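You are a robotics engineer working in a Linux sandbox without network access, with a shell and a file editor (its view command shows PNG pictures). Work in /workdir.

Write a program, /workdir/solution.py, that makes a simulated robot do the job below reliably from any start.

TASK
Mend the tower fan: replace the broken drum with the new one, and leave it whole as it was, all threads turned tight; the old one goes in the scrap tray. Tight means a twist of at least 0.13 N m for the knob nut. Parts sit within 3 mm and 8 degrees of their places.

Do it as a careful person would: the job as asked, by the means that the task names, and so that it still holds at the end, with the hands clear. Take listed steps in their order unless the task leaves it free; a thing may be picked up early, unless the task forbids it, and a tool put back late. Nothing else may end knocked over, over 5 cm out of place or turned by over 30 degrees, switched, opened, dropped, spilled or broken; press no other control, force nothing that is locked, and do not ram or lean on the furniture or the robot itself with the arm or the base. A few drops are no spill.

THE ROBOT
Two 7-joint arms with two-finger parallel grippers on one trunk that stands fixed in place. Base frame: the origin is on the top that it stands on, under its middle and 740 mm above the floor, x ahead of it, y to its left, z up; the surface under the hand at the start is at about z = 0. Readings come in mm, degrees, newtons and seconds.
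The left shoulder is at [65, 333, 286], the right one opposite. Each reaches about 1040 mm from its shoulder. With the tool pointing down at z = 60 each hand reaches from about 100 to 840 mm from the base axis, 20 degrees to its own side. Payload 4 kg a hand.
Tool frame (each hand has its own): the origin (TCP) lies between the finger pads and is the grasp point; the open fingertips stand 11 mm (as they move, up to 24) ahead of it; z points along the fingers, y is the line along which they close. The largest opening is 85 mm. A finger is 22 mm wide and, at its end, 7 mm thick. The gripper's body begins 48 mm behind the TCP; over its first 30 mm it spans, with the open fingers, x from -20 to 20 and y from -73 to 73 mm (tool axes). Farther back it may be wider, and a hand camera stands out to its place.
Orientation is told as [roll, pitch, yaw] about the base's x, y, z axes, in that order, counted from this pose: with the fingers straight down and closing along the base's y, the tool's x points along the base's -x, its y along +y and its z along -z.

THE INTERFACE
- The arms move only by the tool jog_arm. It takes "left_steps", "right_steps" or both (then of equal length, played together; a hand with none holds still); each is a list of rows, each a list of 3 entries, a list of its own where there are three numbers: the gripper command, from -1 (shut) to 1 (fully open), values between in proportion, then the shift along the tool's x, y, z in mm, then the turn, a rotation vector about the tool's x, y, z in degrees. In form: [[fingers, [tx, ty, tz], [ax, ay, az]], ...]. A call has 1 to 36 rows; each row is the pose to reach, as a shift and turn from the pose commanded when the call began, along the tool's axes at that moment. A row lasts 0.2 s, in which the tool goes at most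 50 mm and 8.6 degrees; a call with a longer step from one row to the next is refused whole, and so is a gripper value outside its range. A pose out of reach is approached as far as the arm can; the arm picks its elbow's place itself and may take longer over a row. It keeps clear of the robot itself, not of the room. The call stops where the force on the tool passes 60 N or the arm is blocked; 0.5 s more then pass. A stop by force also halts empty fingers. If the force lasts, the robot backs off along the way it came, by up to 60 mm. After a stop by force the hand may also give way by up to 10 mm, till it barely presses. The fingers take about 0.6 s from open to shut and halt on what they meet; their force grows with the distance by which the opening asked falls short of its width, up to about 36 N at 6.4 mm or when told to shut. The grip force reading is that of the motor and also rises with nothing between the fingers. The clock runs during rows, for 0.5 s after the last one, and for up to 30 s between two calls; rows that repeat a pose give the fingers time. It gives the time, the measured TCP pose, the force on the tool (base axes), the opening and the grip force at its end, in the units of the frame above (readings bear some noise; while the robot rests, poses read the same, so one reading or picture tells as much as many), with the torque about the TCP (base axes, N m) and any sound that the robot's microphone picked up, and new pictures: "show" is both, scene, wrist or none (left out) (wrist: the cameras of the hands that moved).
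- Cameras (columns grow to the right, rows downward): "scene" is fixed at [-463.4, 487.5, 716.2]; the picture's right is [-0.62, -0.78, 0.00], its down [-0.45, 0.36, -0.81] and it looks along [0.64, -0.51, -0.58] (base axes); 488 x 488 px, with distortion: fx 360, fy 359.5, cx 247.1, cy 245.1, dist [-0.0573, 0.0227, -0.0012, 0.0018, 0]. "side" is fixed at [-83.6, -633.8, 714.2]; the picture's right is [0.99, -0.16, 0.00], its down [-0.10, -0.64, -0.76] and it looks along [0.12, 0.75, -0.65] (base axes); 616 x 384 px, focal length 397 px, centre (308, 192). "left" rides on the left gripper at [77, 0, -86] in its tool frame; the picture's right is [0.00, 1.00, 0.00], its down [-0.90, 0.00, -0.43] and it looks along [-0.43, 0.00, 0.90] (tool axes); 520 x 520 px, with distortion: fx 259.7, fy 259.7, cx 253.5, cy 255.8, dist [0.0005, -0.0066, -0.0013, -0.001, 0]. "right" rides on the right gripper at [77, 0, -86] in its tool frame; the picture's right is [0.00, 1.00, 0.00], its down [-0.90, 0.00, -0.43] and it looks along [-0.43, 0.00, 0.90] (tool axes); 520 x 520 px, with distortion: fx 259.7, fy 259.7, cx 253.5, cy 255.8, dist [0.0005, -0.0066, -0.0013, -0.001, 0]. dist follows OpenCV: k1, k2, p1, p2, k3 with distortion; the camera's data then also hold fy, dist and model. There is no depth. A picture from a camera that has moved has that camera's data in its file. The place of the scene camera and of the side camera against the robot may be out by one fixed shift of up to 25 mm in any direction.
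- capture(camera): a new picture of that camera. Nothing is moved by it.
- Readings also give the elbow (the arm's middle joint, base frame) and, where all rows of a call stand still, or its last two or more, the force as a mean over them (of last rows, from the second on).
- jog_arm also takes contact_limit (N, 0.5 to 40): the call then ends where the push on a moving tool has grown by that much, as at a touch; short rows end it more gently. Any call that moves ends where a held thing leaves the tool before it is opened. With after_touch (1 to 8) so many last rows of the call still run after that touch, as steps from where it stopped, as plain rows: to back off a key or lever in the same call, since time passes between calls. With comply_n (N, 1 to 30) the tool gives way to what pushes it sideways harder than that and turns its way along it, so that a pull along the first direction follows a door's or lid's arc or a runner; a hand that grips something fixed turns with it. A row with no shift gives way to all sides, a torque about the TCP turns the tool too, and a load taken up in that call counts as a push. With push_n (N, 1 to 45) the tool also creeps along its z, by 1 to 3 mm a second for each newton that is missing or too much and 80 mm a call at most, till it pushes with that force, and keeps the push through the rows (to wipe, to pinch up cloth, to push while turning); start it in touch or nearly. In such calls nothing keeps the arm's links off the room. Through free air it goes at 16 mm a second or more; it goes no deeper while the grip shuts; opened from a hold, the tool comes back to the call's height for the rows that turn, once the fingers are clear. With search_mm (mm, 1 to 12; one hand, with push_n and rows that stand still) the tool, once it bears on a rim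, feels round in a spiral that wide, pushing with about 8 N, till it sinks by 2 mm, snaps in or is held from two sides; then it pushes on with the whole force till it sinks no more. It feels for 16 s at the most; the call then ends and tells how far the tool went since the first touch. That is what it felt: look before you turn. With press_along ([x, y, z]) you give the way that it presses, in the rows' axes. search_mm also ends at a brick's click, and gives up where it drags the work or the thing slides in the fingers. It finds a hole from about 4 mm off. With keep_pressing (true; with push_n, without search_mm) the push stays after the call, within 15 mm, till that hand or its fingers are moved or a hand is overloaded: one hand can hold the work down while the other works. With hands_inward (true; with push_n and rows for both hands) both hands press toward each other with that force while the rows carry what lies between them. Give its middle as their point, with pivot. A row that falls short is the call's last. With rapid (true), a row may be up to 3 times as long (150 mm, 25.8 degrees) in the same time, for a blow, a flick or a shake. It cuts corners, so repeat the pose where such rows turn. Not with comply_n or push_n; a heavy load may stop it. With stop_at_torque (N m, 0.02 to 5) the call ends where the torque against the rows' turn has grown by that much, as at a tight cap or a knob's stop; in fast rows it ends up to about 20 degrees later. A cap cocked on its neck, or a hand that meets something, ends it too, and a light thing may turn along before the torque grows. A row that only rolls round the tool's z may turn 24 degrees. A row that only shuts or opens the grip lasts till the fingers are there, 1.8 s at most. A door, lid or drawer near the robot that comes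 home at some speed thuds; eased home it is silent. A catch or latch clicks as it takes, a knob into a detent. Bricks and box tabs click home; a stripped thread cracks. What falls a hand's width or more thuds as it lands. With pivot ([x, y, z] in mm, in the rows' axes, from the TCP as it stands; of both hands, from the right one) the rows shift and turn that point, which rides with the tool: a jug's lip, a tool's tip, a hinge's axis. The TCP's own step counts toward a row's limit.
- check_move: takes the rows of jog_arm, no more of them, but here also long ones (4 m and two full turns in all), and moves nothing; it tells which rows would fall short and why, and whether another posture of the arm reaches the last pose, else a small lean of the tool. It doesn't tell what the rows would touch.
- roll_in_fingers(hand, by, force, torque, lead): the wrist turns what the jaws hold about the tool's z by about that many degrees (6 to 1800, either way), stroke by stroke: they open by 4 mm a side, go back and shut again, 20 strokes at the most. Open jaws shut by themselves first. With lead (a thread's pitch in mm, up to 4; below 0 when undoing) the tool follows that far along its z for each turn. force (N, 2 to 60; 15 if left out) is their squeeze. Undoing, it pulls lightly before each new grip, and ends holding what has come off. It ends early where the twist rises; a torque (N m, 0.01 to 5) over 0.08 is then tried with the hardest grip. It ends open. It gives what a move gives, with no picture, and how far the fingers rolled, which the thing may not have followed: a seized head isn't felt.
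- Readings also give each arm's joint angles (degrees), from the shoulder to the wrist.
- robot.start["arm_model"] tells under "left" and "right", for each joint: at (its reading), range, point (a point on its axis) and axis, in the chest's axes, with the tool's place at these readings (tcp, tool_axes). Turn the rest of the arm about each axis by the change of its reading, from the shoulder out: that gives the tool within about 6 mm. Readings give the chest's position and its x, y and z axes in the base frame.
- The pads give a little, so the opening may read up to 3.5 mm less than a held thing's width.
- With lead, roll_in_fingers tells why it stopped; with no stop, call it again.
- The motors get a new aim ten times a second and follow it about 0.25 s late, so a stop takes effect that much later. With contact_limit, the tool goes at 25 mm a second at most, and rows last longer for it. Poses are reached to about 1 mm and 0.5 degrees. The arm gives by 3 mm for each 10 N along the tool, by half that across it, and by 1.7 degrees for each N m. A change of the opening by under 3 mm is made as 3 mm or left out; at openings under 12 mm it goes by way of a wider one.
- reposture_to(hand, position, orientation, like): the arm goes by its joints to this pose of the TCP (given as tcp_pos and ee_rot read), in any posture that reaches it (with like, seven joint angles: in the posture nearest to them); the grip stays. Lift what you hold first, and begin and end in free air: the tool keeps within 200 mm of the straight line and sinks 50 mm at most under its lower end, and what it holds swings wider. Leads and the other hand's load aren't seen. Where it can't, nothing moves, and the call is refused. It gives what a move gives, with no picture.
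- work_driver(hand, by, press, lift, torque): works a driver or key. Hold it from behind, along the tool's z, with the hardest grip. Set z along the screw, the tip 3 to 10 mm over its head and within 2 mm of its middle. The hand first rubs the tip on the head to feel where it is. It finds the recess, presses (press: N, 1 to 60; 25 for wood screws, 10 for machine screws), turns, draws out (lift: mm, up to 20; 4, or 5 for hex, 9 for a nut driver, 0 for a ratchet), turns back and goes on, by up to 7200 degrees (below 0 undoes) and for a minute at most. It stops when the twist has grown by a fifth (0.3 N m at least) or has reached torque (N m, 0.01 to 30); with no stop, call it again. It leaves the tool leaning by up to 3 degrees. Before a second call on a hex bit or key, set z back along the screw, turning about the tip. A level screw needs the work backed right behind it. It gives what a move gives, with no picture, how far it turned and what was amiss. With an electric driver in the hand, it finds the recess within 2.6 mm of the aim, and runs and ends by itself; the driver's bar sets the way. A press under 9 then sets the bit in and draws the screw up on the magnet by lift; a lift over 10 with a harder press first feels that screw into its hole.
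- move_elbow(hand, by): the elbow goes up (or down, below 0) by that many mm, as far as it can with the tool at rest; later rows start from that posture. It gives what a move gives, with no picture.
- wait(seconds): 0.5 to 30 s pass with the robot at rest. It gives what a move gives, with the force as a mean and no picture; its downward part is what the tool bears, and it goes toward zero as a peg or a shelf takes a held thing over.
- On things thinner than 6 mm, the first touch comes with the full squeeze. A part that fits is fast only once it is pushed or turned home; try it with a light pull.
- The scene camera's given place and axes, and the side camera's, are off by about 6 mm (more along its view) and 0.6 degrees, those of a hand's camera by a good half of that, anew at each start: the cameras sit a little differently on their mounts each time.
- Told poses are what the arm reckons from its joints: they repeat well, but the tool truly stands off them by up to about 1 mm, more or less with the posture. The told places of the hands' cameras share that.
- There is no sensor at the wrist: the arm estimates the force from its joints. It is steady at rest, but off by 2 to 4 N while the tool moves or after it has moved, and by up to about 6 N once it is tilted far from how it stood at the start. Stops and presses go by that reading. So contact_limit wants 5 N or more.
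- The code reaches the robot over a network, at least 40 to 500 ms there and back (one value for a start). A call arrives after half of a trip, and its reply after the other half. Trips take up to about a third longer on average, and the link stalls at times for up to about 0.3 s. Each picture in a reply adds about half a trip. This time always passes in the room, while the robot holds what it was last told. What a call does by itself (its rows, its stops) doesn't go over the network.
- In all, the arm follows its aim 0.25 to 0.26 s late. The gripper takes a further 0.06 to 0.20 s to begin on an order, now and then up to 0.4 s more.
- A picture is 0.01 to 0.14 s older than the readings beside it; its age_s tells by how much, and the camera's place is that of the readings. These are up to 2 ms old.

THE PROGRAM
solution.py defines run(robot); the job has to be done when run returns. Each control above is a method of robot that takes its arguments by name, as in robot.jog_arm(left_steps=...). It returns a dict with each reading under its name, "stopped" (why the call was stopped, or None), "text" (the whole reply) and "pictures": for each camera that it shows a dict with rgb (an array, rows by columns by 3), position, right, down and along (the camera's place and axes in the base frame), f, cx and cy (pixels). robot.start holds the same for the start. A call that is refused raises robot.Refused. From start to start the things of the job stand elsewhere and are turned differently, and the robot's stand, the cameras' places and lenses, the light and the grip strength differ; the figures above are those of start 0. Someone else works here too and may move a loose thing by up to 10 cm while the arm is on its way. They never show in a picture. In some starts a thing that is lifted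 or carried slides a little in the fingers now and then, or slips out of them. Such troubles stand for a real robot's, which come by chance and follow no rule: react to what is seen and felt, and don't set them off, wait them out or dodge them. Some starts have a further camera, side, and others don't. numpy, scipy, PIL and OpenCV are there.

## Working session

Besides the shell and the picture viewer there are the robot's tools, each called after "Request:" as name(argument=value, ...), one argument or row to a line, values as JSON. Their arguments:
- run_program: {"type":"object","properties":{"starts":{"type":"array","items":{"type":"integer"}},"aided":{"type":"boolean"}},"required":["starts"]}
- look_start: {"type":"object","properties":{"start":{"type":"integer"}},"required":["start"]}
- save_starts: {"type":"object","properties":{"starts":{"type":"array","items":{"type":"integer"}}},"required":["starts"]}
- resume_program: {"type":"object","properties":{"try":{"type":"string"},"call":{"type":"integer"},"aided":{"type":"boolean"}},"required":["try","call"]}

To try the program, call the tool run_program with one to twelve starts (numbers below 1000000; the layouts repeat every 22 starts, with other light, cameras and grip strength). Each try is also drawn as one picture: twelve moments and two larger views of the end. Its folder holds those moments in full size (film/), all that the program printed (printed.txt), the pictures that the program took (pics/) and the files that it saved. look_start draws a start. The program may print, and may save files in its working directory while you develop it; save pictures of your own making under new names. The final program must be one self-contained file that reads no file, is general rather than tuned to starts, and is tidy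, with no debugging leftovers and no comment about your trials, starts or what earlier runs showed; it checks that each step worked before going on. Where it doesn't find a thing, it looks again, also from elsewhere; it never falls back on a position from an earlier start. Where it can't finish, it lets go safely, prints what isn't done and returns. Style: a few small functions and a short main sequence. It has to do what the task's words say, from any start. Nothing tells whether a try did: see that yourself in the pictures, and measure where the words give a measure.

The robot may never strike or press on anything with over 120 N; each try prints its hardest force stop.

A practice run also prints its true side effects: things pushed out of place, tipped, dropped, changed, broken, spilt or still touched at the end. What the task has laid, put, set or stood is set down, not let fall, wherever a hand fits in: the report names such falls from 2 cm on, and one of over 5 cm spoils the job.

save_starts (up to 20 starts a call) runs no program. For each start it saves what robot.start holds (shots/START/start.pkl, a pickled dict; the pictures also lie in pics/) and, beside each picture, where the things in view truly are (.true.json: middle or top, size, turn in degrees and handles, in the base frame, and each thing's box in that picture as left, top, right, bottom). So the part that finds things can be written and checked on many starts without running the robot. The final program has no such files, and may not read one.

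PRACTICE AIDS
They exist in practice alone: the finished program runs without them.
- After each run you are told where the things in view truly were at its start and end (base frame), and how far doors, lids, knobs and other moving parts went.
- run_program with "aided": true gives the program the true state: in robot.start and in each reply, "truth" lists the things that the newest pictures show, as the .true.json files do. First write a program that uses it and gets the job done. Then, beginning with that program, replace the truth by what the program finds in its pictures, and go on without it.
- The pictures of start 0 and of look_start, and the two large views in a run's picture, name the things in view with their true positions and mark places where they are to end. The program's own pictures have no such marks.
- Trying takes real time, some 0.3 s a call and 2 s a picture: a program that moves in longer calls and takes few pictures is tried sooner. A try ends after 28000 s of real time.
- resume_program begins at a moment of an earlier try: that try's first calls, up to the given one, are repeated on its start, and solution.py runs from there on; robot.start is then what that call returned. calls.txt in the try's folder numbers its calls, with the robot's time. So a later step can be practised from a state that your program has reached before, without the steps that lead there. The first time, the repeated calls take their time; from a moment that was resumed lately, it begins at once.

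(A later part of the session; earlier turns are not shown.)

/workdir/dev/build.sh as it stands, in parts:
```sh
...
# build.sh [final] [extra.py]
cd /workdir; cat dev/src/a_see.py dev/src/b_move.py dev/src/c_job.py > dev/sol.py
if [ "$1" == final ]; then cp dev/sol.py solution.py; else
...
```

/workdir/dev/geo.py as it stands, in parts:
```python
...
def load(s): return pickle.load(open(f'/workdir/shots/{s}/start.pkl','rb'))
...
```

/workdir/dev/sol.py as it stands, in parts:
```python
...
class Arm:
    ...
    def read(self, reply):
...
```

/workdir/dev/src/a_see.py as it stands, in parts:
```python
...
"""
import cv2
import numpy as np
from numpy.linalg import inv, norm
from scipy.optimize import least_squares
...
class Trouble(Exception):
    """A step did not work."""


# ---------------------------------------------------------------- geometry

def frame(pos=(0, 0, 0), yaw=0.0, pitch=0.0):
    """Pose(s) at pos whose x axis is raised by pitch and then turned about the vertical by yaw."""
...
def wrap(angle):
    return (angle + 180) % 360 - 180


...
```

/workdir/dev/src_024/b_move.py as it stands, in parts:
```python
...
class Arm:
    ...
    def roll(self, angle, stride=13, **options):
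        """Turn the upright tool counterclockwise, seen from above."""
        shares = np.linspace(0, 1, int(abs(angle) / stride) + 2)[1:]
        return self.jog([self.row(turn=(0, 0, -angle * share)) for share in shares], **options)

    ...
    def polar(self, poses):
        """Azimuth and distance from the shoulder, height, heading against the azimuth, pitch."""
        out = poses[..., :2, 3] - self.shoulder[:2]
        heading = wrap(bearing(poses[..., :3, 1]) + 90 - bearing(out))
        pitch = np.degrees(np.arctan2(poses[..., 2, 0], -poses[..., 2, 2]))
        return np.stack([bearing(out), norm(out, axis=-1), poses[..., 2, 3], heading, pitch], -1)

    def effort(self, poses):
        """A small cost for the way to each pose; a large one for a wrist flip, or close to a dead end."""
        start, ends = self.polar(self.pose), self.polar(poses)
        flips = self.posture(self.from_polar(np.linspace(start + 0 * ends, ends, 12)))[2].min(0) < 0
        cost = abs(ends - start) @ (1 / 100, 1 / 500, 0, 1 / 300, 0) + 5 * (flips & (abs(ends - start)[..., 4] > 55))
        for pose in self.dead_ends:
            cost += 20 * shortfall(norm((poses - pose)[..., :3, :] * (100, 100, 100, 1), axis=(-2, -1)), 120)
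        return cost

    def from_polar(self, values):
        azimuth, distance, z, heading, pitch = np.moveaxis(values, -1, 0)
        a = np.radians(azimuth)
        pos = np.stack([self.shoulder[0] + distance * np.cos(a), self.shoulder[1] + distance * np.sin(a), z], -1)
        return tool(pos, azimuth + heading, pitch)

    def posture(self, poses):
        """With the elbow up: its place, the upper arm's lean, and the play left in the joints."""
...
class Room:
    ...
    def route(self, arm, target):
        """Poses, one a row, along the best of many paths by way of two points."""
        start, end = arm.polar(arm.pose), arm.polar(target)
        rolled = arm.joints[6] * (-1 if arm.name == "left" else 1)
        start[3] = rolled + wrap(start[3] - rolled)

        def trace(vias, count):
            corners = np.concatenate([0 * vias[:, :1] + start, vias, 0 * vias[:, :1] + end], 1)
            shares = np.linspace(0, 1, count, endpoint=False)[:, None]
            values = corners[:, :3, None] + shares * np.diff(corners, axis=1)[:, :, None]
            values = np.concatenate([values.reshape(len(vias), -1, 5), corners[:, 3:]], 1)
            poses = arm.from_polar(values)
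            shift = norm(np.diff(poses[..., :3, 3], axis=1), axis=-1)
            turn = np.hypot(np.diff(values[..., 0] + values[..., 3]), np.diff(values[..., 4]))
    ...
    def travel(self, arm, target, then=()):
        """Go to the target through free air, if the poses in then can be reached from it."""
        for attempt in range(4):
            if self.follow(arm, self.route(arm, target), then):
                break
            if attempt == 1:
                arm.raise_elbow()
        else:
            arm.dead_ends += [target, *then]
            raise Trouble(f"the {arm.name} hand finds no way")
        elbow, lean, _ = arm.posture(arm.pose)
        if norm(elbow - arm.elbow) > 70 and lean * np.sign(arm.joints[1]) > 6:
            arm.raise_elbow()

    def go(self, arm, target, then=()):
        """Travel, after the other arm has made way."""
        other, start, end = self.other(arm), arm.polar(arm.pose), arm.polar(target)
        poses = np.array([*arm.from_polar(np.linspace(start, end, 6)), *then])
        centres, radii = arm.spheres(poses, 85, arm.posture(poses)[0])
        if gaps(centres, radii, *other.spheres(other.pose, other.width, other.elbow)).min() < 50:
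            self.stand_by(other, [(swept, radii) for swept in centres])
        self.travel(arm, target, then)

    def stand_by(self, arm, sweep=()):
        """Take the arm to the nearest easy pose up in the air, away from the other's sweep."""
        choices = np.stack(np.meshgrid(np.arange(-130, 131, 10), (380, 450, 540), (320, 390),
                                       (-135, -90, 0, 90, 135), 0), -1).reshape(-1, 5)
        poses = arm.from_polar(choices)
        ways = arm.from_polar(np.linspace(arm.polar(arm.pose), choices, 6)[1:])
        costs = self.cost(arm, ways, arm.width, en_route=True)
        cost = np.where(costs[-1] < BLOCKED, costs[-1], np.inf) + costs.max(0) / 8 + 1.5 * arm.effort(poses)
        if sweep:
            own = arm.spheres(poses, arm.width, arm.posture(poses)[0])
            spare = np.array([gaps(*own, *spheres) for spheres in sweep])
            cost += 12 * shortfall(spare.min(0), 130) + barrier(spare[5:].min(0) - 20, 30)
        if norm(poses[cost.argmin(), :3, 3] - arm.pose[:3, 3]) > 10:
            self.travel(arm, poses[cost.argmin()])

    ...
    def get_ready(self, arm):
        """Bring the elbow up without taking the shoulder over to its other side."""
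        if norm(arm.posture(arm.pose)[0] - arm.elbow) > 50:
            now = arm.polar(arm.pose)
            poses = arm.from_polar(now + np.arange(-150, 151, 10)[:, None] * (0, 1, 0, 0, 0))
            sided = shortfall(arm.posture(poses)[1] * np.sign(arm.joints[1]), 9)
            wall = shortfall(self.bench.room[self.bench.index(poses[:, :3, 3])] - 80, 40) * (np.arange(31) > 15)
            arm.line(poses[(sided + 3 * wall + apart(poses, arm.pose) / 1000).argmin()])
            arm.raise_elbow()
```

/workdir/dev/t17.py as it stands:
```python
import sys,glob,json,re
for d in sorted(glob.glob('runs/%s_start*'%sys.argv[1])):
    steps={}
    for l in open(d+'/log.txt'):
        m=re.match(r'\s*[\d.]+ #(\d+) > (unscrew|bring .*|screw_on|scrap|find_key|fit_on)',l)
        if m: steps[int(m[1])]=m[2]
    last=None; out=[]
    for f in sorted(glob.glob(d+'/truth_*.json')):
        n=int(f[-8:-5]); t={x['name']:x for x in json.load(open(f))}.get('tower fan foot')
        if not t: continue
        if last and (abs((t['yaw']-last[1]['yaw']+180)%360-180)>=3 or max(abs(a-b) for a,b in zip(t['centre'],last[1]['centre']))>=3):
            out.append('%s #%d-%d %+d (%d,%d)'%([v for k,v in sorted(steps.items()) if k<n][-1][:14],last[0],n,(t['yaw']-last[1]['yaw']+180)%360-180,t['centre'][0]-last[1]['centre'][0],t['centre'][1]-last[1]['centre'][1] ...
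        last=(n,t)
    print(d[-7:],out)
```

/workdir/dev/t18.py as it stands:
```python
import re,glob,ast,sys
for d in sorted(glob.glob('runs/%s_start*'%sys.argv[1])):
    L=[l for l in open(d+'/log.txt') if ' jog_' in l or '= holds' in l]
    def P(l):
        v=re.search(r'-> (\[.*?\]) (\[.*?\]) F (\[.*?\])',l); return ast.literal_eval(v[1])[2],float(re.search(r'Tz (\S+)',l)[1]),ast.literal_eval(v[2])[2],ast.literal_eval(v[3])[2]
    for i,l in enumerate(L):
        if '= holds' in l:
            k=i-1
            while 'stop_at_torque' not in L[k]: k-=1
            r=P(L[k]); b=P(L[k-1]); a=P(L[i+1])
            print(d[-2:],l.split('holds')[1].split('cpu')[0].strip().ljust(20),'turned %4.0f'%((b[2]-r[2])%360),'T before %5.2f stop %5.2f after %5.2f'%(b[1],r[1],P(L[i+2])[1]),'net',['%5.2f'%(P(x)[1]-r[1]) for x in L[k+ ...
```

```bash
cd /workdir; W=260 dev/lg 025 83 45
```

```text
 225.7 #87 = route left 48 rows to [30,380,390,135,0] cost [2.2,0.8,0.4,0.2,0.2,0.2,0.2,0.8,0.8,0,0,0,0,0,0,0.1] z [369,382,396,409,422,435,447,455,462,469,476,480,457,435,412,390]
 225.7 #87 = route left 47 rows to [30,380,390,135,0] cost [5.1,0.8,0.2,0,0,0,0,0,0,0,0,0,0.1,0.2,0.2,0.1] z [370,391,412,433,455,476,458,439,420,401,382,363,345,355,372,390]
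 233.1 #88 move l 0 {'by': 250} -> [305.9,362,355.7] [0,-0.1,0] F [0.6,-0.9,-0.1] Tz 0.13 w 85.2 ['left hand out of reach,approached as far as the arm can: row 1']
 233.1 #88 = route left 47 rows to [30,380,390,135,0] cost [4.5,1,0.3,0,0,0,0,0,0.8,0,0,0,0.1,0.1,0,0.1] z [361,368,376,384,392,396,390,383,377,370,364,357,351,344,366,390]
 233.1 #88 = route left 47 rows to [30,380,390,135,0] cost [4.5,1.1,0.3,0,0,0,0,0,0,0,0,0,0.1,0.3,0.2,0.1] z [355,353,352,351,349,352,364,377,390,403,415,428,441,429,410,390]
 233.1 #88 ! TROUBLE in stand_by the left hand finds no way
 233.1 #88 > take_stock
 233.1 #88 > hold_over right on_bench
 233.1 #88 > stand_by left 
 233.1 #88 = route left 50 rows to [50,380,320,135,0] cost [4.2,0.6,0.1,0,0,0,0,0,0,0,0,0,0,0,0,0,0] z [360,367,373,380,386,392,398,403,408,413,418,423,428,433,439,391,320]
 233.1 #88 = route left 50 rows to [50,380,320,135,0] cost [4.4,0.8,0.2,0,0,0,0,0,0,0,0.1,0,0,0,0,0,0] z [353,349,345,341,337,337,350,362,375,388,400,413,425,401,374,347,320]
 240.2 #89 move l 0 {'by': 250} -> [305.9,362,355.7] [0,-0.1,0] F [0.4,-0.9,-0.2] Tz 0.13 w 85.2 ['left hand out of reach,approached as far as the arm can: row 1']
 240.2 #89 = route left 51 rows to [50,380,320,135,0] cost [1.4,0.3,0,0,0,0,0,0,0,0,0,0,0,0,0,0,0] z [364,373,382,391,400,401,400,398,396,395,393,392,390,389,370,345,320]
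 240.2 #89 = route left 50 rows to [50,380,320,135,0] cost [4.8,0.9,0.3,0,0,0,0,0,0,0,0,0,0,0,0,0,0] z [354,352,350,348,345,345,360,376,391,406,421,437,443,413,382,351,320]
 240.2 #89 ! TROUBLE in stand_by the left hand finds no way
 240.2 #89 > take_stock
 240.2 #89 > hold_over right on_bench
 240.2 #89 > stand_by left 
 240.2 #89 = route left 45 rows to [60,380,390,90,0] cost [1.8,0.8,0.2,0,0.1,0,0,0,0,0,0,0,0,0,0.1] z [352,349,346,342,339,348,367,386,404,423,421,413,406,398,390]
 240.2 #89 = route left 46 rows to [60,380,390,90,0] cost [125.1,1,0.2,0,0,0,0,0.2,0.2,0.1,0,0,0,0,0,0.1] z [358,364,371,377,384,390,406,416,413,410,407,403,400,397,393,390]
 246.8 #90 move l 0 {'by': 250} -> [305.9,362,355.7] [0,-0.1,0] F [0.5,-0.9,-0.2] Tz 0.12 w 85.2 ['left hand out of reach,approached as far as the arm can: row 1']
 246.8 #90 = route left 45 rows to [60,380,390,90,0] cost [1.6,0.5,0,0,0,0,0,0,0,0,0,0.1,0.1,0.2,0.1] z [355,355,355,354,354,355,357,360,362,364,367,370,377,383,390]
 246.8 #90 = route left 50 rows to [60,380,390,90,0] cost [5.9,1.1,0.5,0.3,0.1,0,0,0,0,0,0,0,0,0,0.1,0,0.1] z [357,360,362,365,367,370,379,389,400,411,422,432,443,454,465,429,390]
 246.8 #90 ! TROUBLE in stand_by the left hand finds no way
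 246.8 #90 > take_stock
 246.8 #90 > hold_over right on_bench
 246.8 #90 > stand_by left 
 246.8 #90 = route left 37 rows to [0,380,390,90,0] cost [125.5,0.6,0,0,0,0,0,0,0,0,0,0,0.1] z [366,396,426,456,486,516,504,469,433,398,384,387,390]
 246.8 #90 = route left 38 rows to [0,380,390,90,0] cost [3.7,0.4,0,0,0,0.2,0,0,0,0,0,0,0.1] z [367,384,401,419,435,444,437,430,424,417,411,401,390]
 253.9 #91 move l 0 {'by': 250} -> [305.9,362,355.7] [0,-0.1,0] F [0.5,-0.8,-0.1] Tz 0.12 w 85.2 ['left hand out of reach,approached as far as the arm can: row 1']
 253.9 #91 = route left 37 rows to [0,380,390,90,0] cost [124.1,0.8,0.1,0,0,0.1,0,0,0,0,0,0,0.1] z [358,366,374,382,390,398,397,396,395,394,393,392,390]
 253.9 #91 = route left 46 rows to [0,380,390,90,0] cost [124.8,1.1,0.3,0,0,0,0,0,0,0,0,0,0,0,0,0.1] z [359,369,379,389,399,409,408,408,407,406,405,405,404,403,398,390]
 253.9 #91 ! TROUBLE in stand_by the left hand finds no way
 253.9 #91 > withdraw
 257.2 #92 jog_ r 35 {'contact_limit': 7} ([-0.5,-0.4,174.5],[-0,0,-0]) -> [227.5,72.8,171.6] [0,0.2,32.1] F [1.5,0.5,1.4] Tz 0.15 w 32.1 STOP stopped in row 7 (right hand): the force on the tool changed by as much as was asked; the commanded pose now l 
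 257.2 #93 fit [('knob nut','[227.7,74.6,144.2] y-5.4 t0.1',0.6)] 
 257.2 #93 = watch_slide knob nut [227.7,74.6,143.7] y-5.4 t0.1 inhand [-1.2,1.4,27.9] y-142.5 t0.1 TRUE [228,73] z144.0 y-60.0 t0
 257.2 #93 = lower knob nut 143.7
 258.6 #94 jog_ r 1 ([0,0,0],[0,0,0]) -> [227.4,72.8,171.5] [0,0.2,32.1] F [1.5,0.3,1] Tz 0.16 w 55.2 
 259.8 #95 jog_ r 3 ([0.1,0,-69.9],[0,-0,0]) -> [227,72.5,241.8] [0.1,0.1,32.1] F [0.2,2.1,0.3] Tz -0.17 w 55.2 
 259.8 #95 > stand_by right
 259.8 #95 = route right 3 rows to [70,450,320,135,0] cost [0] z [320]
 262.5 #97 jog_ r 3 ([1.1,24.1,-78.4],[0,-0,7]) -> [212.6,92.5,320.7] [0.2,-0.3,25.3] F [0.1,1,0.7] Tz 0.03 w 55.2 
 265.0 #98 move r 0 {'by': 250} -> [213.7,92.6,320.3] [0.2,-0.3,24.8] F [0.6,0.9,0] Tz -0.04 w 55.2 ['right hand out of reach,approached as far as the arm can: row 1']
 265.0 #98 END real 883
```

View /workdir/runs/025_start83/film.png

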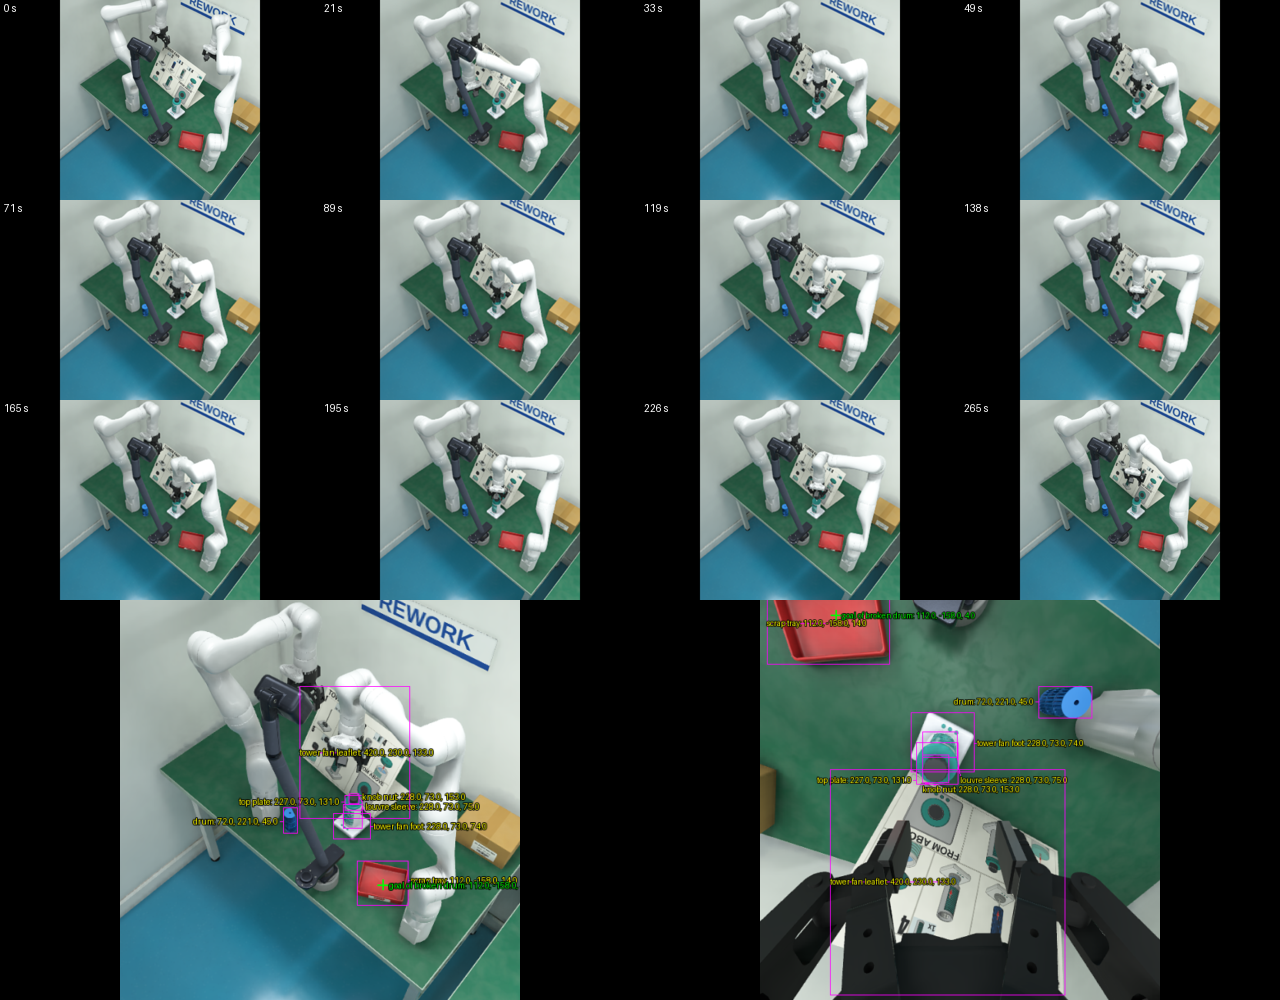

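```bash
cd /workdir && cat dev/lg; head -12 runs/025_start83/log.txt | cut -c1-330; grep -n "jog_ l\|move l\|CHECK" runs/025_start83/log.txt | cut -c1-300 | head; grep -n "stand_by\|hold_over" runs/025_start83/log.txt | head -4; sed -n '/hold_over/,+5p' runs/025_start83/log.txt | head -8 | cut -c1-330
```

```text
#!/bin/bash
# lg RUN START [n] : compact tail of log
f=/workdir/runs/$1_start$2/log.txt
sed -e 's/ q \[[^]]*\]//' -e 's/\.0\([],]\)/\1/g' -e 's/, /,/g' -e 's/ cpu [0-9.]*//' -e 's/  */ /g' -e 's/; the commanded pose is now.*//' $f | grep -v "capture" | if [ -n "$4" ]; then awk -v a=$3 -v b=$4 '{n=substr($2,2)+0; if(n>=a&&n<=b)print}'; else tail -${3:-20}; fi | cut -c1-${W:-210}
   0.0 #0 > get_ready left
   2.7 #1    jog_ l 3  ([89.2, -11.9, -0.2], [0.0, 0.0, 0.0]) -> [306.0, 361.9, 355.6] [0.0, -0.1, 0.0] F [-1.1, -1.5, -0.5] Tz -0.01 w 85.2 q [88, -33, 54, 107, 26, 94, 143]  
   5.2 #2    move l 0 {'by': 250}  -> [305.9, 362.0, 355.7] [0.0, -0.1, 0.0] F [0.0, -0.8, -0.3] Tz 0.12 w 85.2 q [42, -14, 38, 106, 8, 84, 174]  ['left hand out of reach, approached as far as the arm can: row 1']
   5.2 #2 > get_ready right
   5.2 #2 > take_stock 
   5.2 #2 > find scrap tray 
   5.2 #2 = route right 6 rows to [41.0, 335.0, 292.0, 149.0, 25.0] cost [0.0, 0.0] z [340, 292] cpu 0.7
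   8.5 #4    jog_ r 6  ([148.8, -105.9, 78.7], [2.0, 25.0, -10.0]) -> [311.3, -109.1, 292.0] [0.1, 25.0, 10.0] F [1.3, -0.4, 0.3] Tz -0.22 w 85.2 q [25, 22, -10, 88, -7, 93, 155]  
   8.5 #5    capture right
   8.5 #5    fit [('scrap tray', '[111.9, -159.1, 0.0] y118.3 t0.0', 0.83)] dz0.7
   8.5 #5 = weigh scrap tray 0.78 cpu 0.2
   8.5 #5 = sight scrap tray True [111.9, -159.1, 0.0] y118.3 t0.0 TRUE [112.0, -158.0] z0.0 y-61.0 t0 cpu 0.5
2:   2.7 #1    jog_ l 3  ([89.2, -11.9, -0.2], [0.0, 0.0, 0.0]) -> [306.0, 361.9, 355.6] [0.0, -0.1, 0.0] F [-1.1, -1.5, -0.5] Tz -0.01 w 85.2 q [88, -33, 54, 107, 26, 94, 143]  
3:   5.2 #2    move l 0 {'by': 250}  -> [305.9, 362.0, 355.7] [0.0, -0.1, 0.0] F [0.0, -0.8, -0.3] Tz 0.12 w 85.2 q [42, -14, 38, 106, 8, 84, 174]  ['left hand out of reach, approached as far as the arm can: row 1']
135: 218.8 #86    move l 0 {'by': 250}  -> [305.9, 362.0, 355.7] [0.0, -0.1, 0.0] F [0.4, -0.9, -0.2] Tz 0.12 w 85.2 q [42, -14, 38, 106, 8, 84, 174]  ['left hand out of reach, approached as far as the arm can: row 1']
144: 225.7 #87    move l 0 {'by': 250}  -> [305.9, 362.0, 355.7] [0.0, -0.1, 0.0] F [0.4, -0.8, -0.3] Tz 0.13 w 85.2 q [42, -14, 38, 106, 8, 84, 174]  ['left hand out of reach, approached as far as the arm can: row 1']
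153: 233.1 #88    move l 0 {'by': 250}  -> [305.9, 362.0, 355.7] [0.0, -0.1, 0.0] F [0.6, -0.9, -0.1] Tz 0.13 w 85.2 q [42, -14, 38, 106, 8, 84, 174]  ['left hand out of reach, approached as far as the arm can: row 1']
162: 240.2 #89    move l 0 {'by': 250}  -> [305.9, 362.0, 355.7] [0.0, -0.1, 0.0] F [0.4, -0.9, -0.2] Tz 0.13 w 85.2 q [42, -14, 38, 106, 8, 84, 174]  ['left hand out of reach, approached as far as the arm can: row 1']
171: 246.8 #90    move l 0 {'by': 250}  -> [305.9, 362.0, 355.7] [0.0, -0.1, 0.0] F [0.5, -0.9, -0.2] Tz 0.12 w 85.2 q [42, -14, 38, 106, 8, 84, 174]  ['left hand out of reach, approached as far as the arm can: row 1']
180: 253.9 #91    move l 0 {'by': 250}  -> [305.9, 362.0, 355.7] [0.0, -0.1, 0.0] F [0.5, -0.8, -0.1] Tz 0.12 w 85.2 q [42, -14, 38, 106, 8, 84, 174]  ['left hand out of reach, approached as far as the arm can: row 1']
131: 213.8 #85 > hold_over right on_bench
132: 213.8 #85 > stand_by left 
138: 218.8 #86 ! TROUBLE in stand_by the left hand finds no way
140: 218.8 #86 > hold_over right on_bench
 213.8 #85 > hold_over right on_bench
 213.8 #85 > stand_by left 
 213.8 #85 = route left 44 rows to [40.0, 380.0, 320.0, 90.0, 0.0] cost [4.8, 1.0, 0.3, 0.0, 0.0, 0.1, 0.0, 0.0, 0.0, 0.0, 0.0, 0.0, 0.1, 0.2, 0.0] z [361, 369, 377, 384, 392, 398, 391, 385, 378, 371, 364, 357, 351, 344, 320] cpu 0.6
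 213.8 #85 = route left 43 rows to [40.0, 380.0, 320.0, 90.0, 0.0] cost [131.7, 1.9, 1.2, 0.6, 0.3, 0.1, 0.0, 0.0, 0.0, 0.0, 0.0, 0.0, 0.0, 0.0, 0.0] z [355, 352, 349, 346, 344, 341, 338, 337, 339, 341, 343, 345, 348, 344, 320] cpu 0.6
 218.8 #86    move l 0 {'by': 250}  -> [305.9, 362.0, 355.7] [0.0, -0.1, 0.0] F [0.4, -0.9, -0.2] Tz 0.12 w 85.2 q [42, -14, 38, 106, 8, 84, 174]  ['left hand out of reach, approached as far as the arm can: row 1']
 218.8 #86 = route left 44 rows to [40.0, 380.0, 320.0, 90.0, 0.0] cost [4.1, 0.8, 0.1, 0.0, 0.0, 0.0, 0.0, 0.0, 0.8, 0.0, 0.0, 0.0, 0.0, 0.1, 0.0] z [360, 366, 372, 379, 385, 387, 381, 376, 370, 364, 358, 353, 347, 341, 320] cpu 1.0
 218.8 #86 > hold_over right on_bench
 218.8 #86 > stand_by left 
```

```bash
cd /workdir && python3 - <<'E'
import pickle,numpy as np,glob,re
s=pickle.load(open('shots/0/start.pkl','rb')); print(s['arm_model']['left']['range'])
mx=[]
for f in glob.glob('runs/02[35]_start*/log.txt'):
    q=[(abs(eval(m)[6])) for m in re.findall(r' q (\[[^]]*\])',open(f).read())]
    mx.append((max(q),sum(v>172 for v in q),f[5:16]))
print(sorted(mx))
E
ls shots | tr '\n' ' '; for f in runs/02[35]_start*/log.txt; do grep -H "TROUBLE\|CHECK" $f | cut -c6-230; done | grep -v start83
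```

```text
[[-175.0, 175.0], [-126.0, 126.0], [-175.0, 175.0], [2.0, 145.0], [-175.0, 175.0], [-117.0, 117.0], [-175.0, 175.0]]
[(146, 0, '025_start80'), (150, 0, '023_start68'), (151, 0, '023_start69'), (152, 0, '023_start70'), (152, 0, '023_start73'), (152, 0, '023_start74'), (152, 0, '023_start75'), (152, 0, '025_start79'), (153, 0, '025_start82'), (154, 0, '023_start76'), (155, 0, '023_start66'), (157, 0, '025_start85'), (158, 0, '023_start67'), (158, 0, '025_start78'), (158, 0, '025_start84'), (158, 0, '025_start87'), (159, 0, '023_start77'), (159, 0, '025_start81'), (160, 0, '023_start71'), (160, 0, '023_start72'), (163, 0, '025_start86'), (165, 0, '025_start89'), (167, 0, '025_start88'), (174, 7, '025_start83')]
0 1 10 11 12 13 14 15 16 17 18 19 2 20 21 3 4 5 6 7 8 9 023_start67/log.txt: 462.8 #248 ! TROUBLE in approach the knob nut isn't between the fingers
023_start72/log.txt: 239.2 #111    CHECK left hand would fall short: row 3 (row 3: the arm would meet the other arm; short by 11.0 mm and 1.0 degrees; another posture of the arm reaches the last pose)
023_start72/log.txt: 239.2 #112    CHECK left hand would fall short: row 3 (row 3: the arm would meet the other arm; short by 21.0 mm and 3.0 degrees; another posture of the arm reaches the last pose)
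023_start72/log.txt: 245.9 #114    CHECK left hand would fall short: row 3 (row 3: the arm would meet the other arm; short by 10.0 mm and 1.0 degrees; another posture of the arm reaches the last pose)
023_start72/log.txt: 245.9 #115    CHECK left hand would fall short: row 3 (row 3: the arm would meet the other arm; short by 11.0 mm and 1.0 degrees; another posture of the arm reaches the last pose)
023_start72/log.txt: 245.9 #115 ! TROUBLE in hold_over the left hand finds no way
```

```bash
cd /workdir && python3 dev/t18.py 025; python3 dev/t17.py 025
```

```text
78 True undone -18      turned   10 T before -0.16 stop -0.20 after -0.07 net [' 0.08', ' 0.45', ' 0.54', ' 0.60'] z 161.9 161.8
79 False undone -20     turned   16 T before -0.10 stop -0.07 after -0.08 net [' 0.04', ' 0.21', ' 0.26', ' 0.30'] z 162.2 161.9
79 False undone -39     turned    9 T before -0.11 stop -0.13 after  0.06 net [' 0.11', ' 0.29', ' 0.32', ' 0.57'] z 162.7 161.8
79 False undone -60     turned    9 T before  0.03 stop -0.05 after -0.07 net ['-0.08', ' 0.18', ' 0.29', ' 0.48'] z 161.8 161.6
79 False undone -77     turned    7 T before -0.03 stop -0.14 after  0.00 net ['-0.06', ' 0.35', ' 0.30', ' 0.55'] z 161.9 161.8
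79 True undone -101     turned   13 T before  0.00 stop -0.06 after -0.01 net [' 0.04', ' 0.42', ' 0.47', ' 0.43'] z 161.8 161.8
80 True undone -39      turned    6 T before  0.13 stop  0.18 after  0.06 net ['-0.02', ' 0.26', ' 0.22', ' 0.34'] z 162.6 162.5
81 True undone -41      turned   10 T before -0.16 stop -0.18 after -0.15 net [' 0.04', ' 0.37', ' 0.47', ' 0.52'] z 163.3 162.1
82 False undone -11     turned    4 T before -0.06 stop -0.15 after -0.18 net ['-0.04', ' 0.21', ' 0.36', ' 0.24'] z 162.3 162.3
82 True undone -23      turned    1 T before  0.07 stop -0.15 after -0.26 net [' 0.02', ' 0.60', ' 0.56', ' 0.65'] z 162.3 162.2
84 True undone -37      turned    5 T before -0.07 stop  0.01 after  0.06 net ['-0.02', ' 0.20', ' 0.38', ' 0.43'] z 162.6 162.1
85 False undone 787     turned   16 T before -0.18 stop -0.04 after  0.01 net [' 0.01', ' 0.01', ' 0.03', '-0.03'] z 164.6 163.2
85 True undone -32      turned   18 T before -0.04 stop  0.00 after -0.22 net ['-0.04', ' 0.32', ' 0.35', ' 0.30'] z 162.0 161.9
86 True undone -12      turned    8 T before -0.11 stop  0.06 after -0.01 net [' 0.01', ' 0.35', ' 0.27', ' 0.27'] z 161.6 161.5
87 True undone -11      turned    6 T before -0.11 stop -0.15 after -0.04 net [' 0.11', ' 0.46', ' 0.51', ' 0.51'] z 162.2 162.1
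88 False undone -27     turned    7 T before -0.26 stop  0.09 after  0.00 net ['-0.01', ' 0.17', ' 0.20', ' 0.23'] z 163.2 161.9
88 True undone -49      turned   12 T before  0.12 stop -0.07 after -0.01 net [' 0.11', ' 0.50', ' 0.44', ' 0.59'] z 161.8 161.8
89 True undone -24      turned    8 T before  0.12 stop  0.13 after -0.13 net [' 0.03', ' 0.35', ' 0.37', ' 0.41'] z 161.9 161.8
start78 []
start79 ['unscrew #37-90 +5 (1,-3)', 'fit_on #251-369 +5 (1,0)']
start80 ['unscrew #32-84 +3 (0,-1)']
start81 []
start82 ['fit_on #226-300 +7 (-2,-1)']
start83 ['unscrew #31-83 +5 (2,2)']
start84 []
start85 ['fit_on #233-312 +7 (0,0)']
start86 ['fit_on #285-389 +4 (-1,-1)']
start87 []
start88 ['unscrew #31-84 +4 (1,2)', 'fit_on #244-326 -3 (-5,-1)']
start89 ['unscrew #31-83 +9 (1,1)']
```

```bash
cd /workdir && python3 - <<'E'
p='dev/src/b_move.py'; s=open(p).read()
s=s.replace('''    def effort(self, poses):
        """A small cost for the way to each pose; a large one for a wrist flip, or close to a dead end."""
        start, ends = self.polar(self.pose), self.polar(poses)
''','''    def now(self):
        """The tool's polar values, with the heading on the side to which the wrist is rolled."""
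        values, rolled = self.polar(self.pose), self.joints[6] * (-1 if self.name == "left" else 1)
        values[3] = rolled + wrap(values[3] - rolled)
        return values

    def effort(self, poses):
        """A small cost for the way to each pose; a large one for a wrist flip, or close to a dead end."""
        start, ends = self.now(), self.polar(poses)
''')
s=s.replace('''        start, end = arm.polar(arm.pose), arm.polar(target)
        rolled = arm.joints[6] * (-1 if arm.name == "left" else 1)
        start[3] = rolled + wrap(start[3] - rolled)
''','''        start, end = arm.now(), arm.polar(target)
''')
s=s.replace('''        """Travel, after the other arm has made way."""
        other, start, end = self.other(arm), arm.polar(arm.pose), arm.polar(target)
        poses = np.array([*arm.from_polar(np.linspace(start, end, 6)), *then])
''','''        """Travel, after the other arm has made way as far as it can."""
        other = self.other(arm)
        poses = np.array([*arm.from_polar(np.linspace(arm.now(), arm.polar(target), 6)), *then])
''')
s=s.replace('''            self.stand_by(other, [(swept, radii) for swept in centres])
''','''            with suppress(NoWay):
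                self.stand_by(other, [(swept, radii) for swept in centres])
''')
s=s.replace('raise Trouble(f"the {arm.name} hand finds no way")','raise NoWay(f"the {arm.name} hand finds no way")')
s=s.replace("np.linspace(arm.polar(arm.pose), choices, 6)","np.linspace(arm.now(), choices, 6)")
s=s.replace('''        """Bring the elbow up without taking the shoulder over to its other side."""
        if norm(arm.posture(arm.pose)[0] - arm.elbow) > 50:
            now = arm.polar(arm.pose)
            poses = arm.from_polar(now + np.arange(-150, 151, 10)[:, None] * (0, 1, 0, 0, 0))
''','''        """Roll the wrist off the end of its range; bring the elbow up, with the shoulder kept on its side."""
        heading = arm.now()[3]
        if abs(heading) > 155:
            arm.roll(150 * np.sign(heading) - heading)
        if norm(arm.posture(arm.pose)[0] - arm.elbow) > 50:
            poses = arm.from_polar(arm.now() + np.arange(-150, 151, 10)[:, None] * (0, 1, 0, 0, 0))
''')
open(p,'w').write(s)
p='dev/src/a_see.py'; s=open(p).read()
s=s.replace('''"""
import cv2
''','''"""
from contextlib import suppress

import cv2
''')
s=s.replace('''    """A step did not work."""
''','''    """A step did not work."""


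class NoWay(Trouble):
    """A hand finds no free way to where it should go."""
''')
open(p,'w').write(s)
E
dev/build.sh; grep -n "polar(arm.pose)\|polar(self.pose)" dev/src/*.py; cat dev/fk; cat dev/fake.py
```

```text
1202 dev/sol.py
dev/src/b_move.py:144:        values, rolled = self.polar(self.pose), self.joints[6] * (-1 if self.name == "left" else 1)
#!/bin/bash
export MALLOC_MMAP_THRESHOLD_=2000000000 MALLOC_TRIM_THRESHOLD_=2000000000 OPENBLAS_NUM_THREADS=1; exec python3 /workdir/dev/fake.py "$@"
# offline kinematic stand-in for the robot: python3 dev/fake.py [-m] starts...   (uses solution.py = dev build)
import sys,os,time,io,contextlib; sys.path.insert(0,'/workdir/dev'); import geo

SRC=open(os.environ.get('SOL','/workdir/solution.py')).read()
def one(s,events=()):
    d=f'/workdir/fake/{s}'; os.makedirs(d,exist_ok=True); os.chdir(d)
    G={}; exec(compile(SRC,'solution.py','exec'),G); np=G['np']; cv2=G['cv2']; cv2.setNumThreads(1)
    frame,tool,nudge,inv,norm,carried,bearing,wrap,Rot=[G[k] for k in 'frame tool nudge inv norm carried bearing wrap Rotation'.split()]
    class Refused(Exception): pass
    class F:
        def __init__(f):
            f.Refused=Refused; f.start=geo.load(s%22); T=geo.truth(s%22); f.t=0; f.rng=np.random.default_rng(s); f.n=0
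            j=G['Job'](f); f.j=j; f.arms={a.name:a for a in j.room.arms}
            for a in f.arms.values(): a.aim=a.pose.copy(); a.got=None; a.q7=a.joints[6]
            P=lambda n:frame((*T[n]['centre'][:2],0),T[n]['yaw']-90)
            j.fan.pose=P('tower fan foot'); j.new.pose=P('drum'); j.tray.pose=P('scrap tray')@frame(yaw=90)
            f.stack=[j.old,j.sleeve,j.plate,j.knob]
            for p in f.stack: p.pose=j.fan.pose@frame((0,0,p.seat))
            for t in j.room.things: t.lost=False
            f.parts=[j.new,*f.stack]; f.turns=0; f.fan0=j.fan.pose.copy()
            f.boxes=[(frame((*t['centre'][:2],0),t['yaw']),np.array(t['size'])) for n,t in T.items() if 'leaflet' in n or 'carton' in n]
            pts=j.room.bench.cells[np.any([v.shows('green',v.project(j.room.bench.cells))>.8 for v in j.room.first_views],0)&(j.room.bench.room>0)][:,:2]
            f.rect=cv2.minAreaRect(np.float32(pts)); f.rect=(f.rect[0],(f.rect[1][0]-20,f.rect[1][1]-20),f.rect[2]); f.worst={}
            f.cam=inv(f.arms['left'].pose)@G['View'](f.start['pictures']['left']).camera; f.events=list(events)
        def reply(f,stopped=None):
            r={'stopped':stopped,'text':'','time':f.t}
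            for n,a in f.arms.items():
                e=Rot.from_matrix((a.pose@inv(tool((0,0,0),180)))[:3,:3]).as_euler('xyz',degrees=True)
                el,lean,_=a.posture(a.pose)
                r.update({n+'_tcp_pos':a.pose[:3,3].round(1).tolist(),n+'_ee_rot':e.round(1).tolist(),n+'_force':[0,0,getattr(f,'push',0)],n+'_wrist_torque':[0,0,.4*(f.turns<=-5 and not stopped and getattr(f,'push',0)>0)],n+'_width':round(float(a.width),1),n+'_joint angles':[0,lean,0,0,0,0,a.q7],n+'_elbow':el})
            return r
        def note(f,k,v):
            if v<f.worst.get(k,(25,))[0]: f.worst[k]=(round(float(v)),'#%d'%G['_T']['n'])
        def audit(f,a):
            h=a.polar(a.pose)[3]*(-1 if a.name=='left' else 1); a.q7+=wrap(h-a.q7)
            if abs(a.q7)>185: f.note('q7 '+a.name,185-abs(a.q7))
            el,lean,play=a.posture(a.pose); c,r=a.spheres(a.pose,a.width,el); f.note('play',play+20)
            for P,sz in f.boxes:
                l=carried(inv(P),c)-(0,0,sz[2]/2); q=abs(l)-sz/2
                if sz[2]>200: q[:,1]=abs(l[:,1])-sz[1]/2*np.clip(.5-l[:,2]/sz[2],0,1)
                f.note('leaflet' if sz[2]>200 else 'carton',(norm(np.maximum(q,0),axis=1)-r).min())
            o=f.arms['left' if a.name=='right' else 'right']; f.note('arms',G['gaps'](c,r,*o.spheres(o.pose,o.width,o.posture(o.pose)[0])))
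            f.note('edge',min(cv2.pointPolygonTest(cv2.boxPoints(f.rect),(float(x),float(y)),True)-q for (x,y,z),q in zip(c[:-3],r))+50)
            for p in f.parts:
                if p is not a.got and norm(p.pose[:2,3]-a.pose[:2,3])>p.radius*.6+(0 if abs(a.pose[2,2])>.99 else 60) and abs(p.pose[2,2])>.9:
                    l=carried(inv(p.pose),c); f.note('hit',(np.hypot(np.maximum(norm(l[:,:2],axis=1)-p.radius,0),np.maximum(l[:,2]-p.height,0))-r).min()+20)
        def floor(f,p):
            j=f.j
            if norm(p.pose[:2,3]-j.fan.pose[:2,3])<8: return p.seat+(6 if p is j.knob else 5*(p is j.sleeve and abs(bearing((inv(j.fan.pose)@p.pose)[:3,0]))>3.5)) if norm(p.pose[:2,3]-j.fan.pose[:2,3])<2.5 else 148
            return 4 if (abs((inv(j.tray.pose)@p.pose)[:2,3])<(75,60)).all() else 0
        def move_thing(f,p,d,yaw=0):
            M=frame(d)@frame(p.pose[:3,3])@frame(yaw=yaw)@frame(-p.pose[:3,3])
            for q in [p]+(f.stack if p is f.j.fan else []): q.pose=M@q.pose
        def jog_arm(f,show=None,**k):
            for e in f.events[:]:
                if e(f,k): f.events.remove(e)
            n='left' if 'left_steps' in k else 'right'; a=f.arms[n]; rows=k[n+'_steps']; j=f.j
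            if getattr(f,'dropped',0): f.dropped=0; a.aim=a.pose.copy(); return f.reply('the held thing left the tool')
            if not 1<=len(rows)<=36: raise Refused('count')
            S=[np.eye(4)]+[nudge(np.r_[r[1],r[2]]) for r in rows]
            for i in range(len(rows)):
                D=inv(S[i])@S[i+1]; rv=Rot.from_matrix(D[:3,:3]).as_rotvec(degrees=True); dv=np.subtract(rows[i][2],rows[i-1][2] if i else 0)
                if norm(D[:3,3])>50 or norm(dv)>(24 if norm(D[:3,3])<1.2 and norm(rv[:2])<.3 else 8.6) or abs(rows[i][0])>1: raise Refused('row %d steps %s %s %s'%(i+1,D[:3,3].round(1),rv.round(1),dv.round(1)))
            f.push=k.get('push_n',0); A=a.aim.copy(); stop=None; f.t+=.7+.2*len(rows)
            for r,s_ in zip(rows,S[1:]):
                before=a.pose; a.pose=A@s_
                if 'push_n' in k: a.pose[2,3]=before[2,3]
                want=(r[0]+1)*42.5
                if a.got and want>a.width+2:
                    p=a.got; a.got=a.held=None
                    if not(p is j.knob and p in f.stack):
                        low=carried(p.pose,p.points)[:,2].min(); f.note('fall',25-(low-f.floor(p))*2); p.pose[2,3]-=low-f.floor(p)
                        if norm(p.pose[:2,3]-j.fan.pose[:2,3])<8: f.stack.append(p)
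                if not a.got:
                    a.width=want
                    for p in sorted(f.parts,key=lambda p:p not in f.stack[-1:]):
                        l=(inv(p.pose)@a.pose)[:3,3]
                        if want<2*p.radius and abs((inv(a.pose)@p.pose@(0,0,np.clip(l[2],0,p.height),1))[[0,1]]).max()<12 and -20<l[2]<p.height+18 and norm(l[:2])<35 and p not in f.stack[:-1]:
                            a.got=a.held=p; a.width=2*p.radius-.5; p.pose=frame(-a.pose[:3,1]*(inv(a.pose)@p.pose@(0,0,np.clip(l[2],0,p.height),1))[1])@p.pose; a.in_hand=inv(a.pose)@p.pose; break
                p=a.got
                if p:
                    dy=wrap(bearing(a.pose[:3,1])-bearing(before[:3,1])); new=a.pose@a.in_hand
                    if p is j.knob and p in f.stack:
                        f.turns=min(f.turns+dy,2200); p.pose=j.fan.pose@frame((0,0,138+min(f.turns/360,6)))
                        if f.turns<-10 and k.get('stop_at_torque'): f.turns=-10; a.pose=before; stop='torque'; break
                        if f.turns>2100 and new[2,3]>148: f.stack.remove(p); p.pose=new
                        elif new[2,3]>148: f.note('fan lifted',148-new[2,3])
                    else:
                        if p in f.stack: f.stack.remove(p)
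                        p.pose=new; under=f.floor(p)-carried(new,p.points)[:,2].min()
                        if 'push_n' in k and p is j.sleeve and under<-2:
                            a.pose=frame((0,0,under))@a.pose; p.pose=a.pose@a.in_hand; stop='torque'; break
                        if under>0:
                            a.pose=frame((0,0,under))@a.pose; p.pose=a.pose@a.in_hand
                            if p is j.knob and f.floor(p)==144: f.stack.append(p); f.turns=2150
                            if k.get('contact_limit') and under>1: stop='contact'; break
                            if under>6: f.note('pressed',-under)
                f.audit(a)
            if 'search_mm' in k and a.got and norm(a.got.pose[:2,3]-j.fan.pose[:2,3])<6:
                a.pose=frame(j.fan.pose[:3,3]+(0,0,a.got.seat+6*(a.got is j.knob))-a.got.pose[:3,3])@a.pose; a.got.pose=a.pose@a.in_hand; f.note('searched',0)
            f.push*=not stop; a.aim=a.pose.copy() if stop else a.pose@frame((0,0,.55*k['push_n'])) if 'push_n' in k else A@S[-1]
            return f.reply(stop)
        def check_move(f,**k):
            n='left' if 'left_steps' in k else 'right'; a=f.arms[n]
            play=a.posture(np.array([a.aim@nudge(np.r_[r[1],r[2]]) for r in k[n+'_steps']]))[2]
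            return {'text':'would fall short' if play.min()<-3 else 'ok','stopped':None}
        def move_elbow(f,**k): return f.reply()
        def wait(f,**k): return f.reply()
        def capture(f,camera):
            p=dict(f.start['pictures'][camera]); j=f.j
            if camera in f.arms:
                C=f.arms[camera].pose@f.cam; p.update(position=C[:3,3],right=C[:3,0],down=C[:3,1],along=C[:3,2],dist=np.zeros(5))
            v=G['View'](p); C=v.camera; H,W=p['rgb'].shape[:2]
            u,w=np.meshgrid((np.arange(W)-p['cx'])/p['f'],(np.arange(H)-p['cy'])/p['f']); ray=np.dstack([u,w,u*0+1])@C[:3,:3].T
            X=C[:2,3]+ray[...,:2]*(C[2,3]/np.maximum(-ray[...,2:],1e-3)); (cx,cy),(a,b),t=f.rect; t=np.radians(t); X=(X-(cx,cy))@np.array([[np.cos(t),-np.sin(t)],[np.sin(t),np.cos(t)]])
            im=np.where((abs(X)<(a/2,b/2)).all(-1)[...,None],(52,96,76),(150,140,130)).astype('u1')
            col={'white':(215,215,210),'red':(200,50,40),'brown':(130,90,40),'blue':(50,110,220),'teal':(45,125,110),'dark':(55,55,58),'x':(170,150,120)}
            items=[(t.pose,t.points,t.colour,t.bore) for t in [j.fan,j.tray,*f.parts]]
            for P,sz in f.boxes: items.append((P,np.array([(x*sz[0]/2,y*sz[1]/2*(1 if z==0 or sz[2]<200 else 0),z*sz[2]) for x in(-1,1) for y in(-1,1) for z in(0,1)]),'x',None))
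            for x,y,r,h in [(0,0,51,45),(-20,0,40,104),(60,330,48,250),(60,-330,48,250)]: items.append((frame((x,y,0)),G['lathe']([(r,0),(r,h)]),'x',None))
            def order(it): W_=carried(it[0],it[1]); return (W_[:,2].max()>60,-round(norm(W_[:,:2].mean(0)-C[:2,3])/40),W_[:,2].max())
            for P,pts,c,bore in sorted(items,key=order):
                for q,cc in((pts,col[c]),(bore,tuple(int(x*.5) for x in col[c]))):
                    if q is None: continue
                    if len(q)==8: q=(q[:,None,None]+(q[None]-q[:,None])[:,:,None]*np.linspace(0,1,12)[:,None]).reshape(-1,3)
                    l=carried(inv(C)@P,q); q=q[(l[:,2]>15)&(abs(l[:,:2]).max(1)<1.6*l[:,2])]
                    if len(q)>2: cv2.fillConvexPoly(im,cv2.convexHull(np.int32(v.project(carried(P,q))*16)),cc,cv2.LINE_8,4)
            p['rgb']=np.clip(im+f.rng.normal(0,2,im.shape),0,255).astype('u1'); cv2.imwrite('%03d.png'%(G['_T']['n']+1),p['rgb'][...,::-1]) if os.environ.get('PICS') else 0
            return {'pictures':{camera:p},'stopped':None,'text':''}
    f=F()
    o=io.StringIO(); t=time.time()
    with contextlib.redirect_stdout(o): G['run'](f)
    j=f.j; ok=f.stack==[j.new,j.sleeve,j.plate,j.knob] and f.turns<=0 and f.floor(j.old)==4 and abs(bearing((inv(j.fan.pose)@j.sleeve.pose)[:3,0]))<6 and not any(a.got for a in f.arms.values())
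    log=open('log.txt').read()
    return '%d %s t%.0f cpu%.0f lifts %d %s %s'%(s,'OK' if ok else 'FAIL',f.t,time.time()-t,log.count('= hold '),f.worst,o.getvalue()[-400:].replace('\n',' | '))
def job(s):
    ev=()
    if os.environ.get('EV'): g={}; exec(open('/workdir/dev/events.py').read(),g); ev=g[os.environ['EV']](s)
    return one(s,ev)
if __name__=='__main__':
    from multiprocessing import Pool
    with Pool(2) as P:
        for r in P.imap(job,list(map(int,sys.argv[1:]))): print(r,flush=True)
```

Request:
save_starts(
  starts=[83,1000,1001,1002,1003,1004,1005,1006,1007,1008,1009,1010,1011,1012,1013,1014,1015,1016,1017,1018],
)

```text
shots/83: start.pkl, pics/000_scene.true.json, pics/000_right.true.json, pics/000_left.true.json, pics/000_side.true.json
shots/1000: start.pkl, pics/000_scene.true.json, pics/000_right.true.json, pics/000_left.true.json, pics/000_side.true.json
shots/1001: start.pkl, pics/000_scene.true.json, pics/000_right.true.json, pics/000_left.true.json, pics/000_side.true.json
shots/1002: start.pkl, pics/000_scene.true.json, pics/000_right.true.json, pics/000_left.true.json, pics/000_side.true.json
shots/1003: start.pkl, pics/000_scene.true.json, pics/000_right.true.json, pics/000_left.true.json, pics/000_side.true.json
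shots/1004: start.pkl, pics/000_scene.true.json, pics/000_right.true.json, pics/000_left.true.json, pics/000_side.true.json
shots/1005: start.pkl, pics/000_scene.true.json, pics/000_right.true.json, pics/000_left.true.json, pics/000_side.true.json
shots/1006: start.pkl, pics/000_scene.true.json, pics/000_right.true.json, pics/000_left.true.json, pics/000_side.true.json
shots/1007: start.pkl, pics/000_scene.true.json, pics/000_right.true.json, pics/000_left.true.json, pics/000_side.true.json
shots/1008: start.pkl, pics/000_scene.true.json, pics/000_right.true.json, pics/000_left.true.json, pics/000_side.true.json
shots/1009: start.pkl, pics/000_scene.true.json, pics/000_right.true.json, pics/000_left.true.json, pics/000_side.true.json
shots/1010: start.pkl, pics/000_scene.true.json, pics/000_right.true.json, pics/000_left.true.json, pics/000_side.true.json
shots/1011: start.pkl, pics/000_scene.true.json, pics/000_right.true.json, pics/000_left.true.json, pics/000_side.true.json
shots/1012: start.pkl, pics/000_scene.true.json, pics/000_right.true.json, pics/000_left.true.json, pics/000_side.true.json
shots/1013: start.pkl, pics/000_scene.true.json, pics/000_right.true.json, pics/000_left.true.json, pics/000_side.true.json
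shots/1014: start.pkl, pics/000_scene.true.json, pics/000_right.true.json, pics/000_left.true.json, pics/000_side.true.json
shots/1015: start.pkl, pics/000_scene.true.json, pics/000_right.true.json, pics/000_left.true.json, pics/000_side.true.json
shots/1016: start.pkl, pics/000_scene.true.json, pics/000_right.true.json, pics/000_left.true.json, pics/000_side.true.json
shots/1017: start.pkl, pics/000_scene.true.json, pics/000_right.true.json, pics/000_left.true.json, pics/000_side.true.json
shots/1018: start.pkl, pics/000_scene.true.json, pics/000_right.true.json, pics/000_left.true.json, pics/000_side.true.json
```

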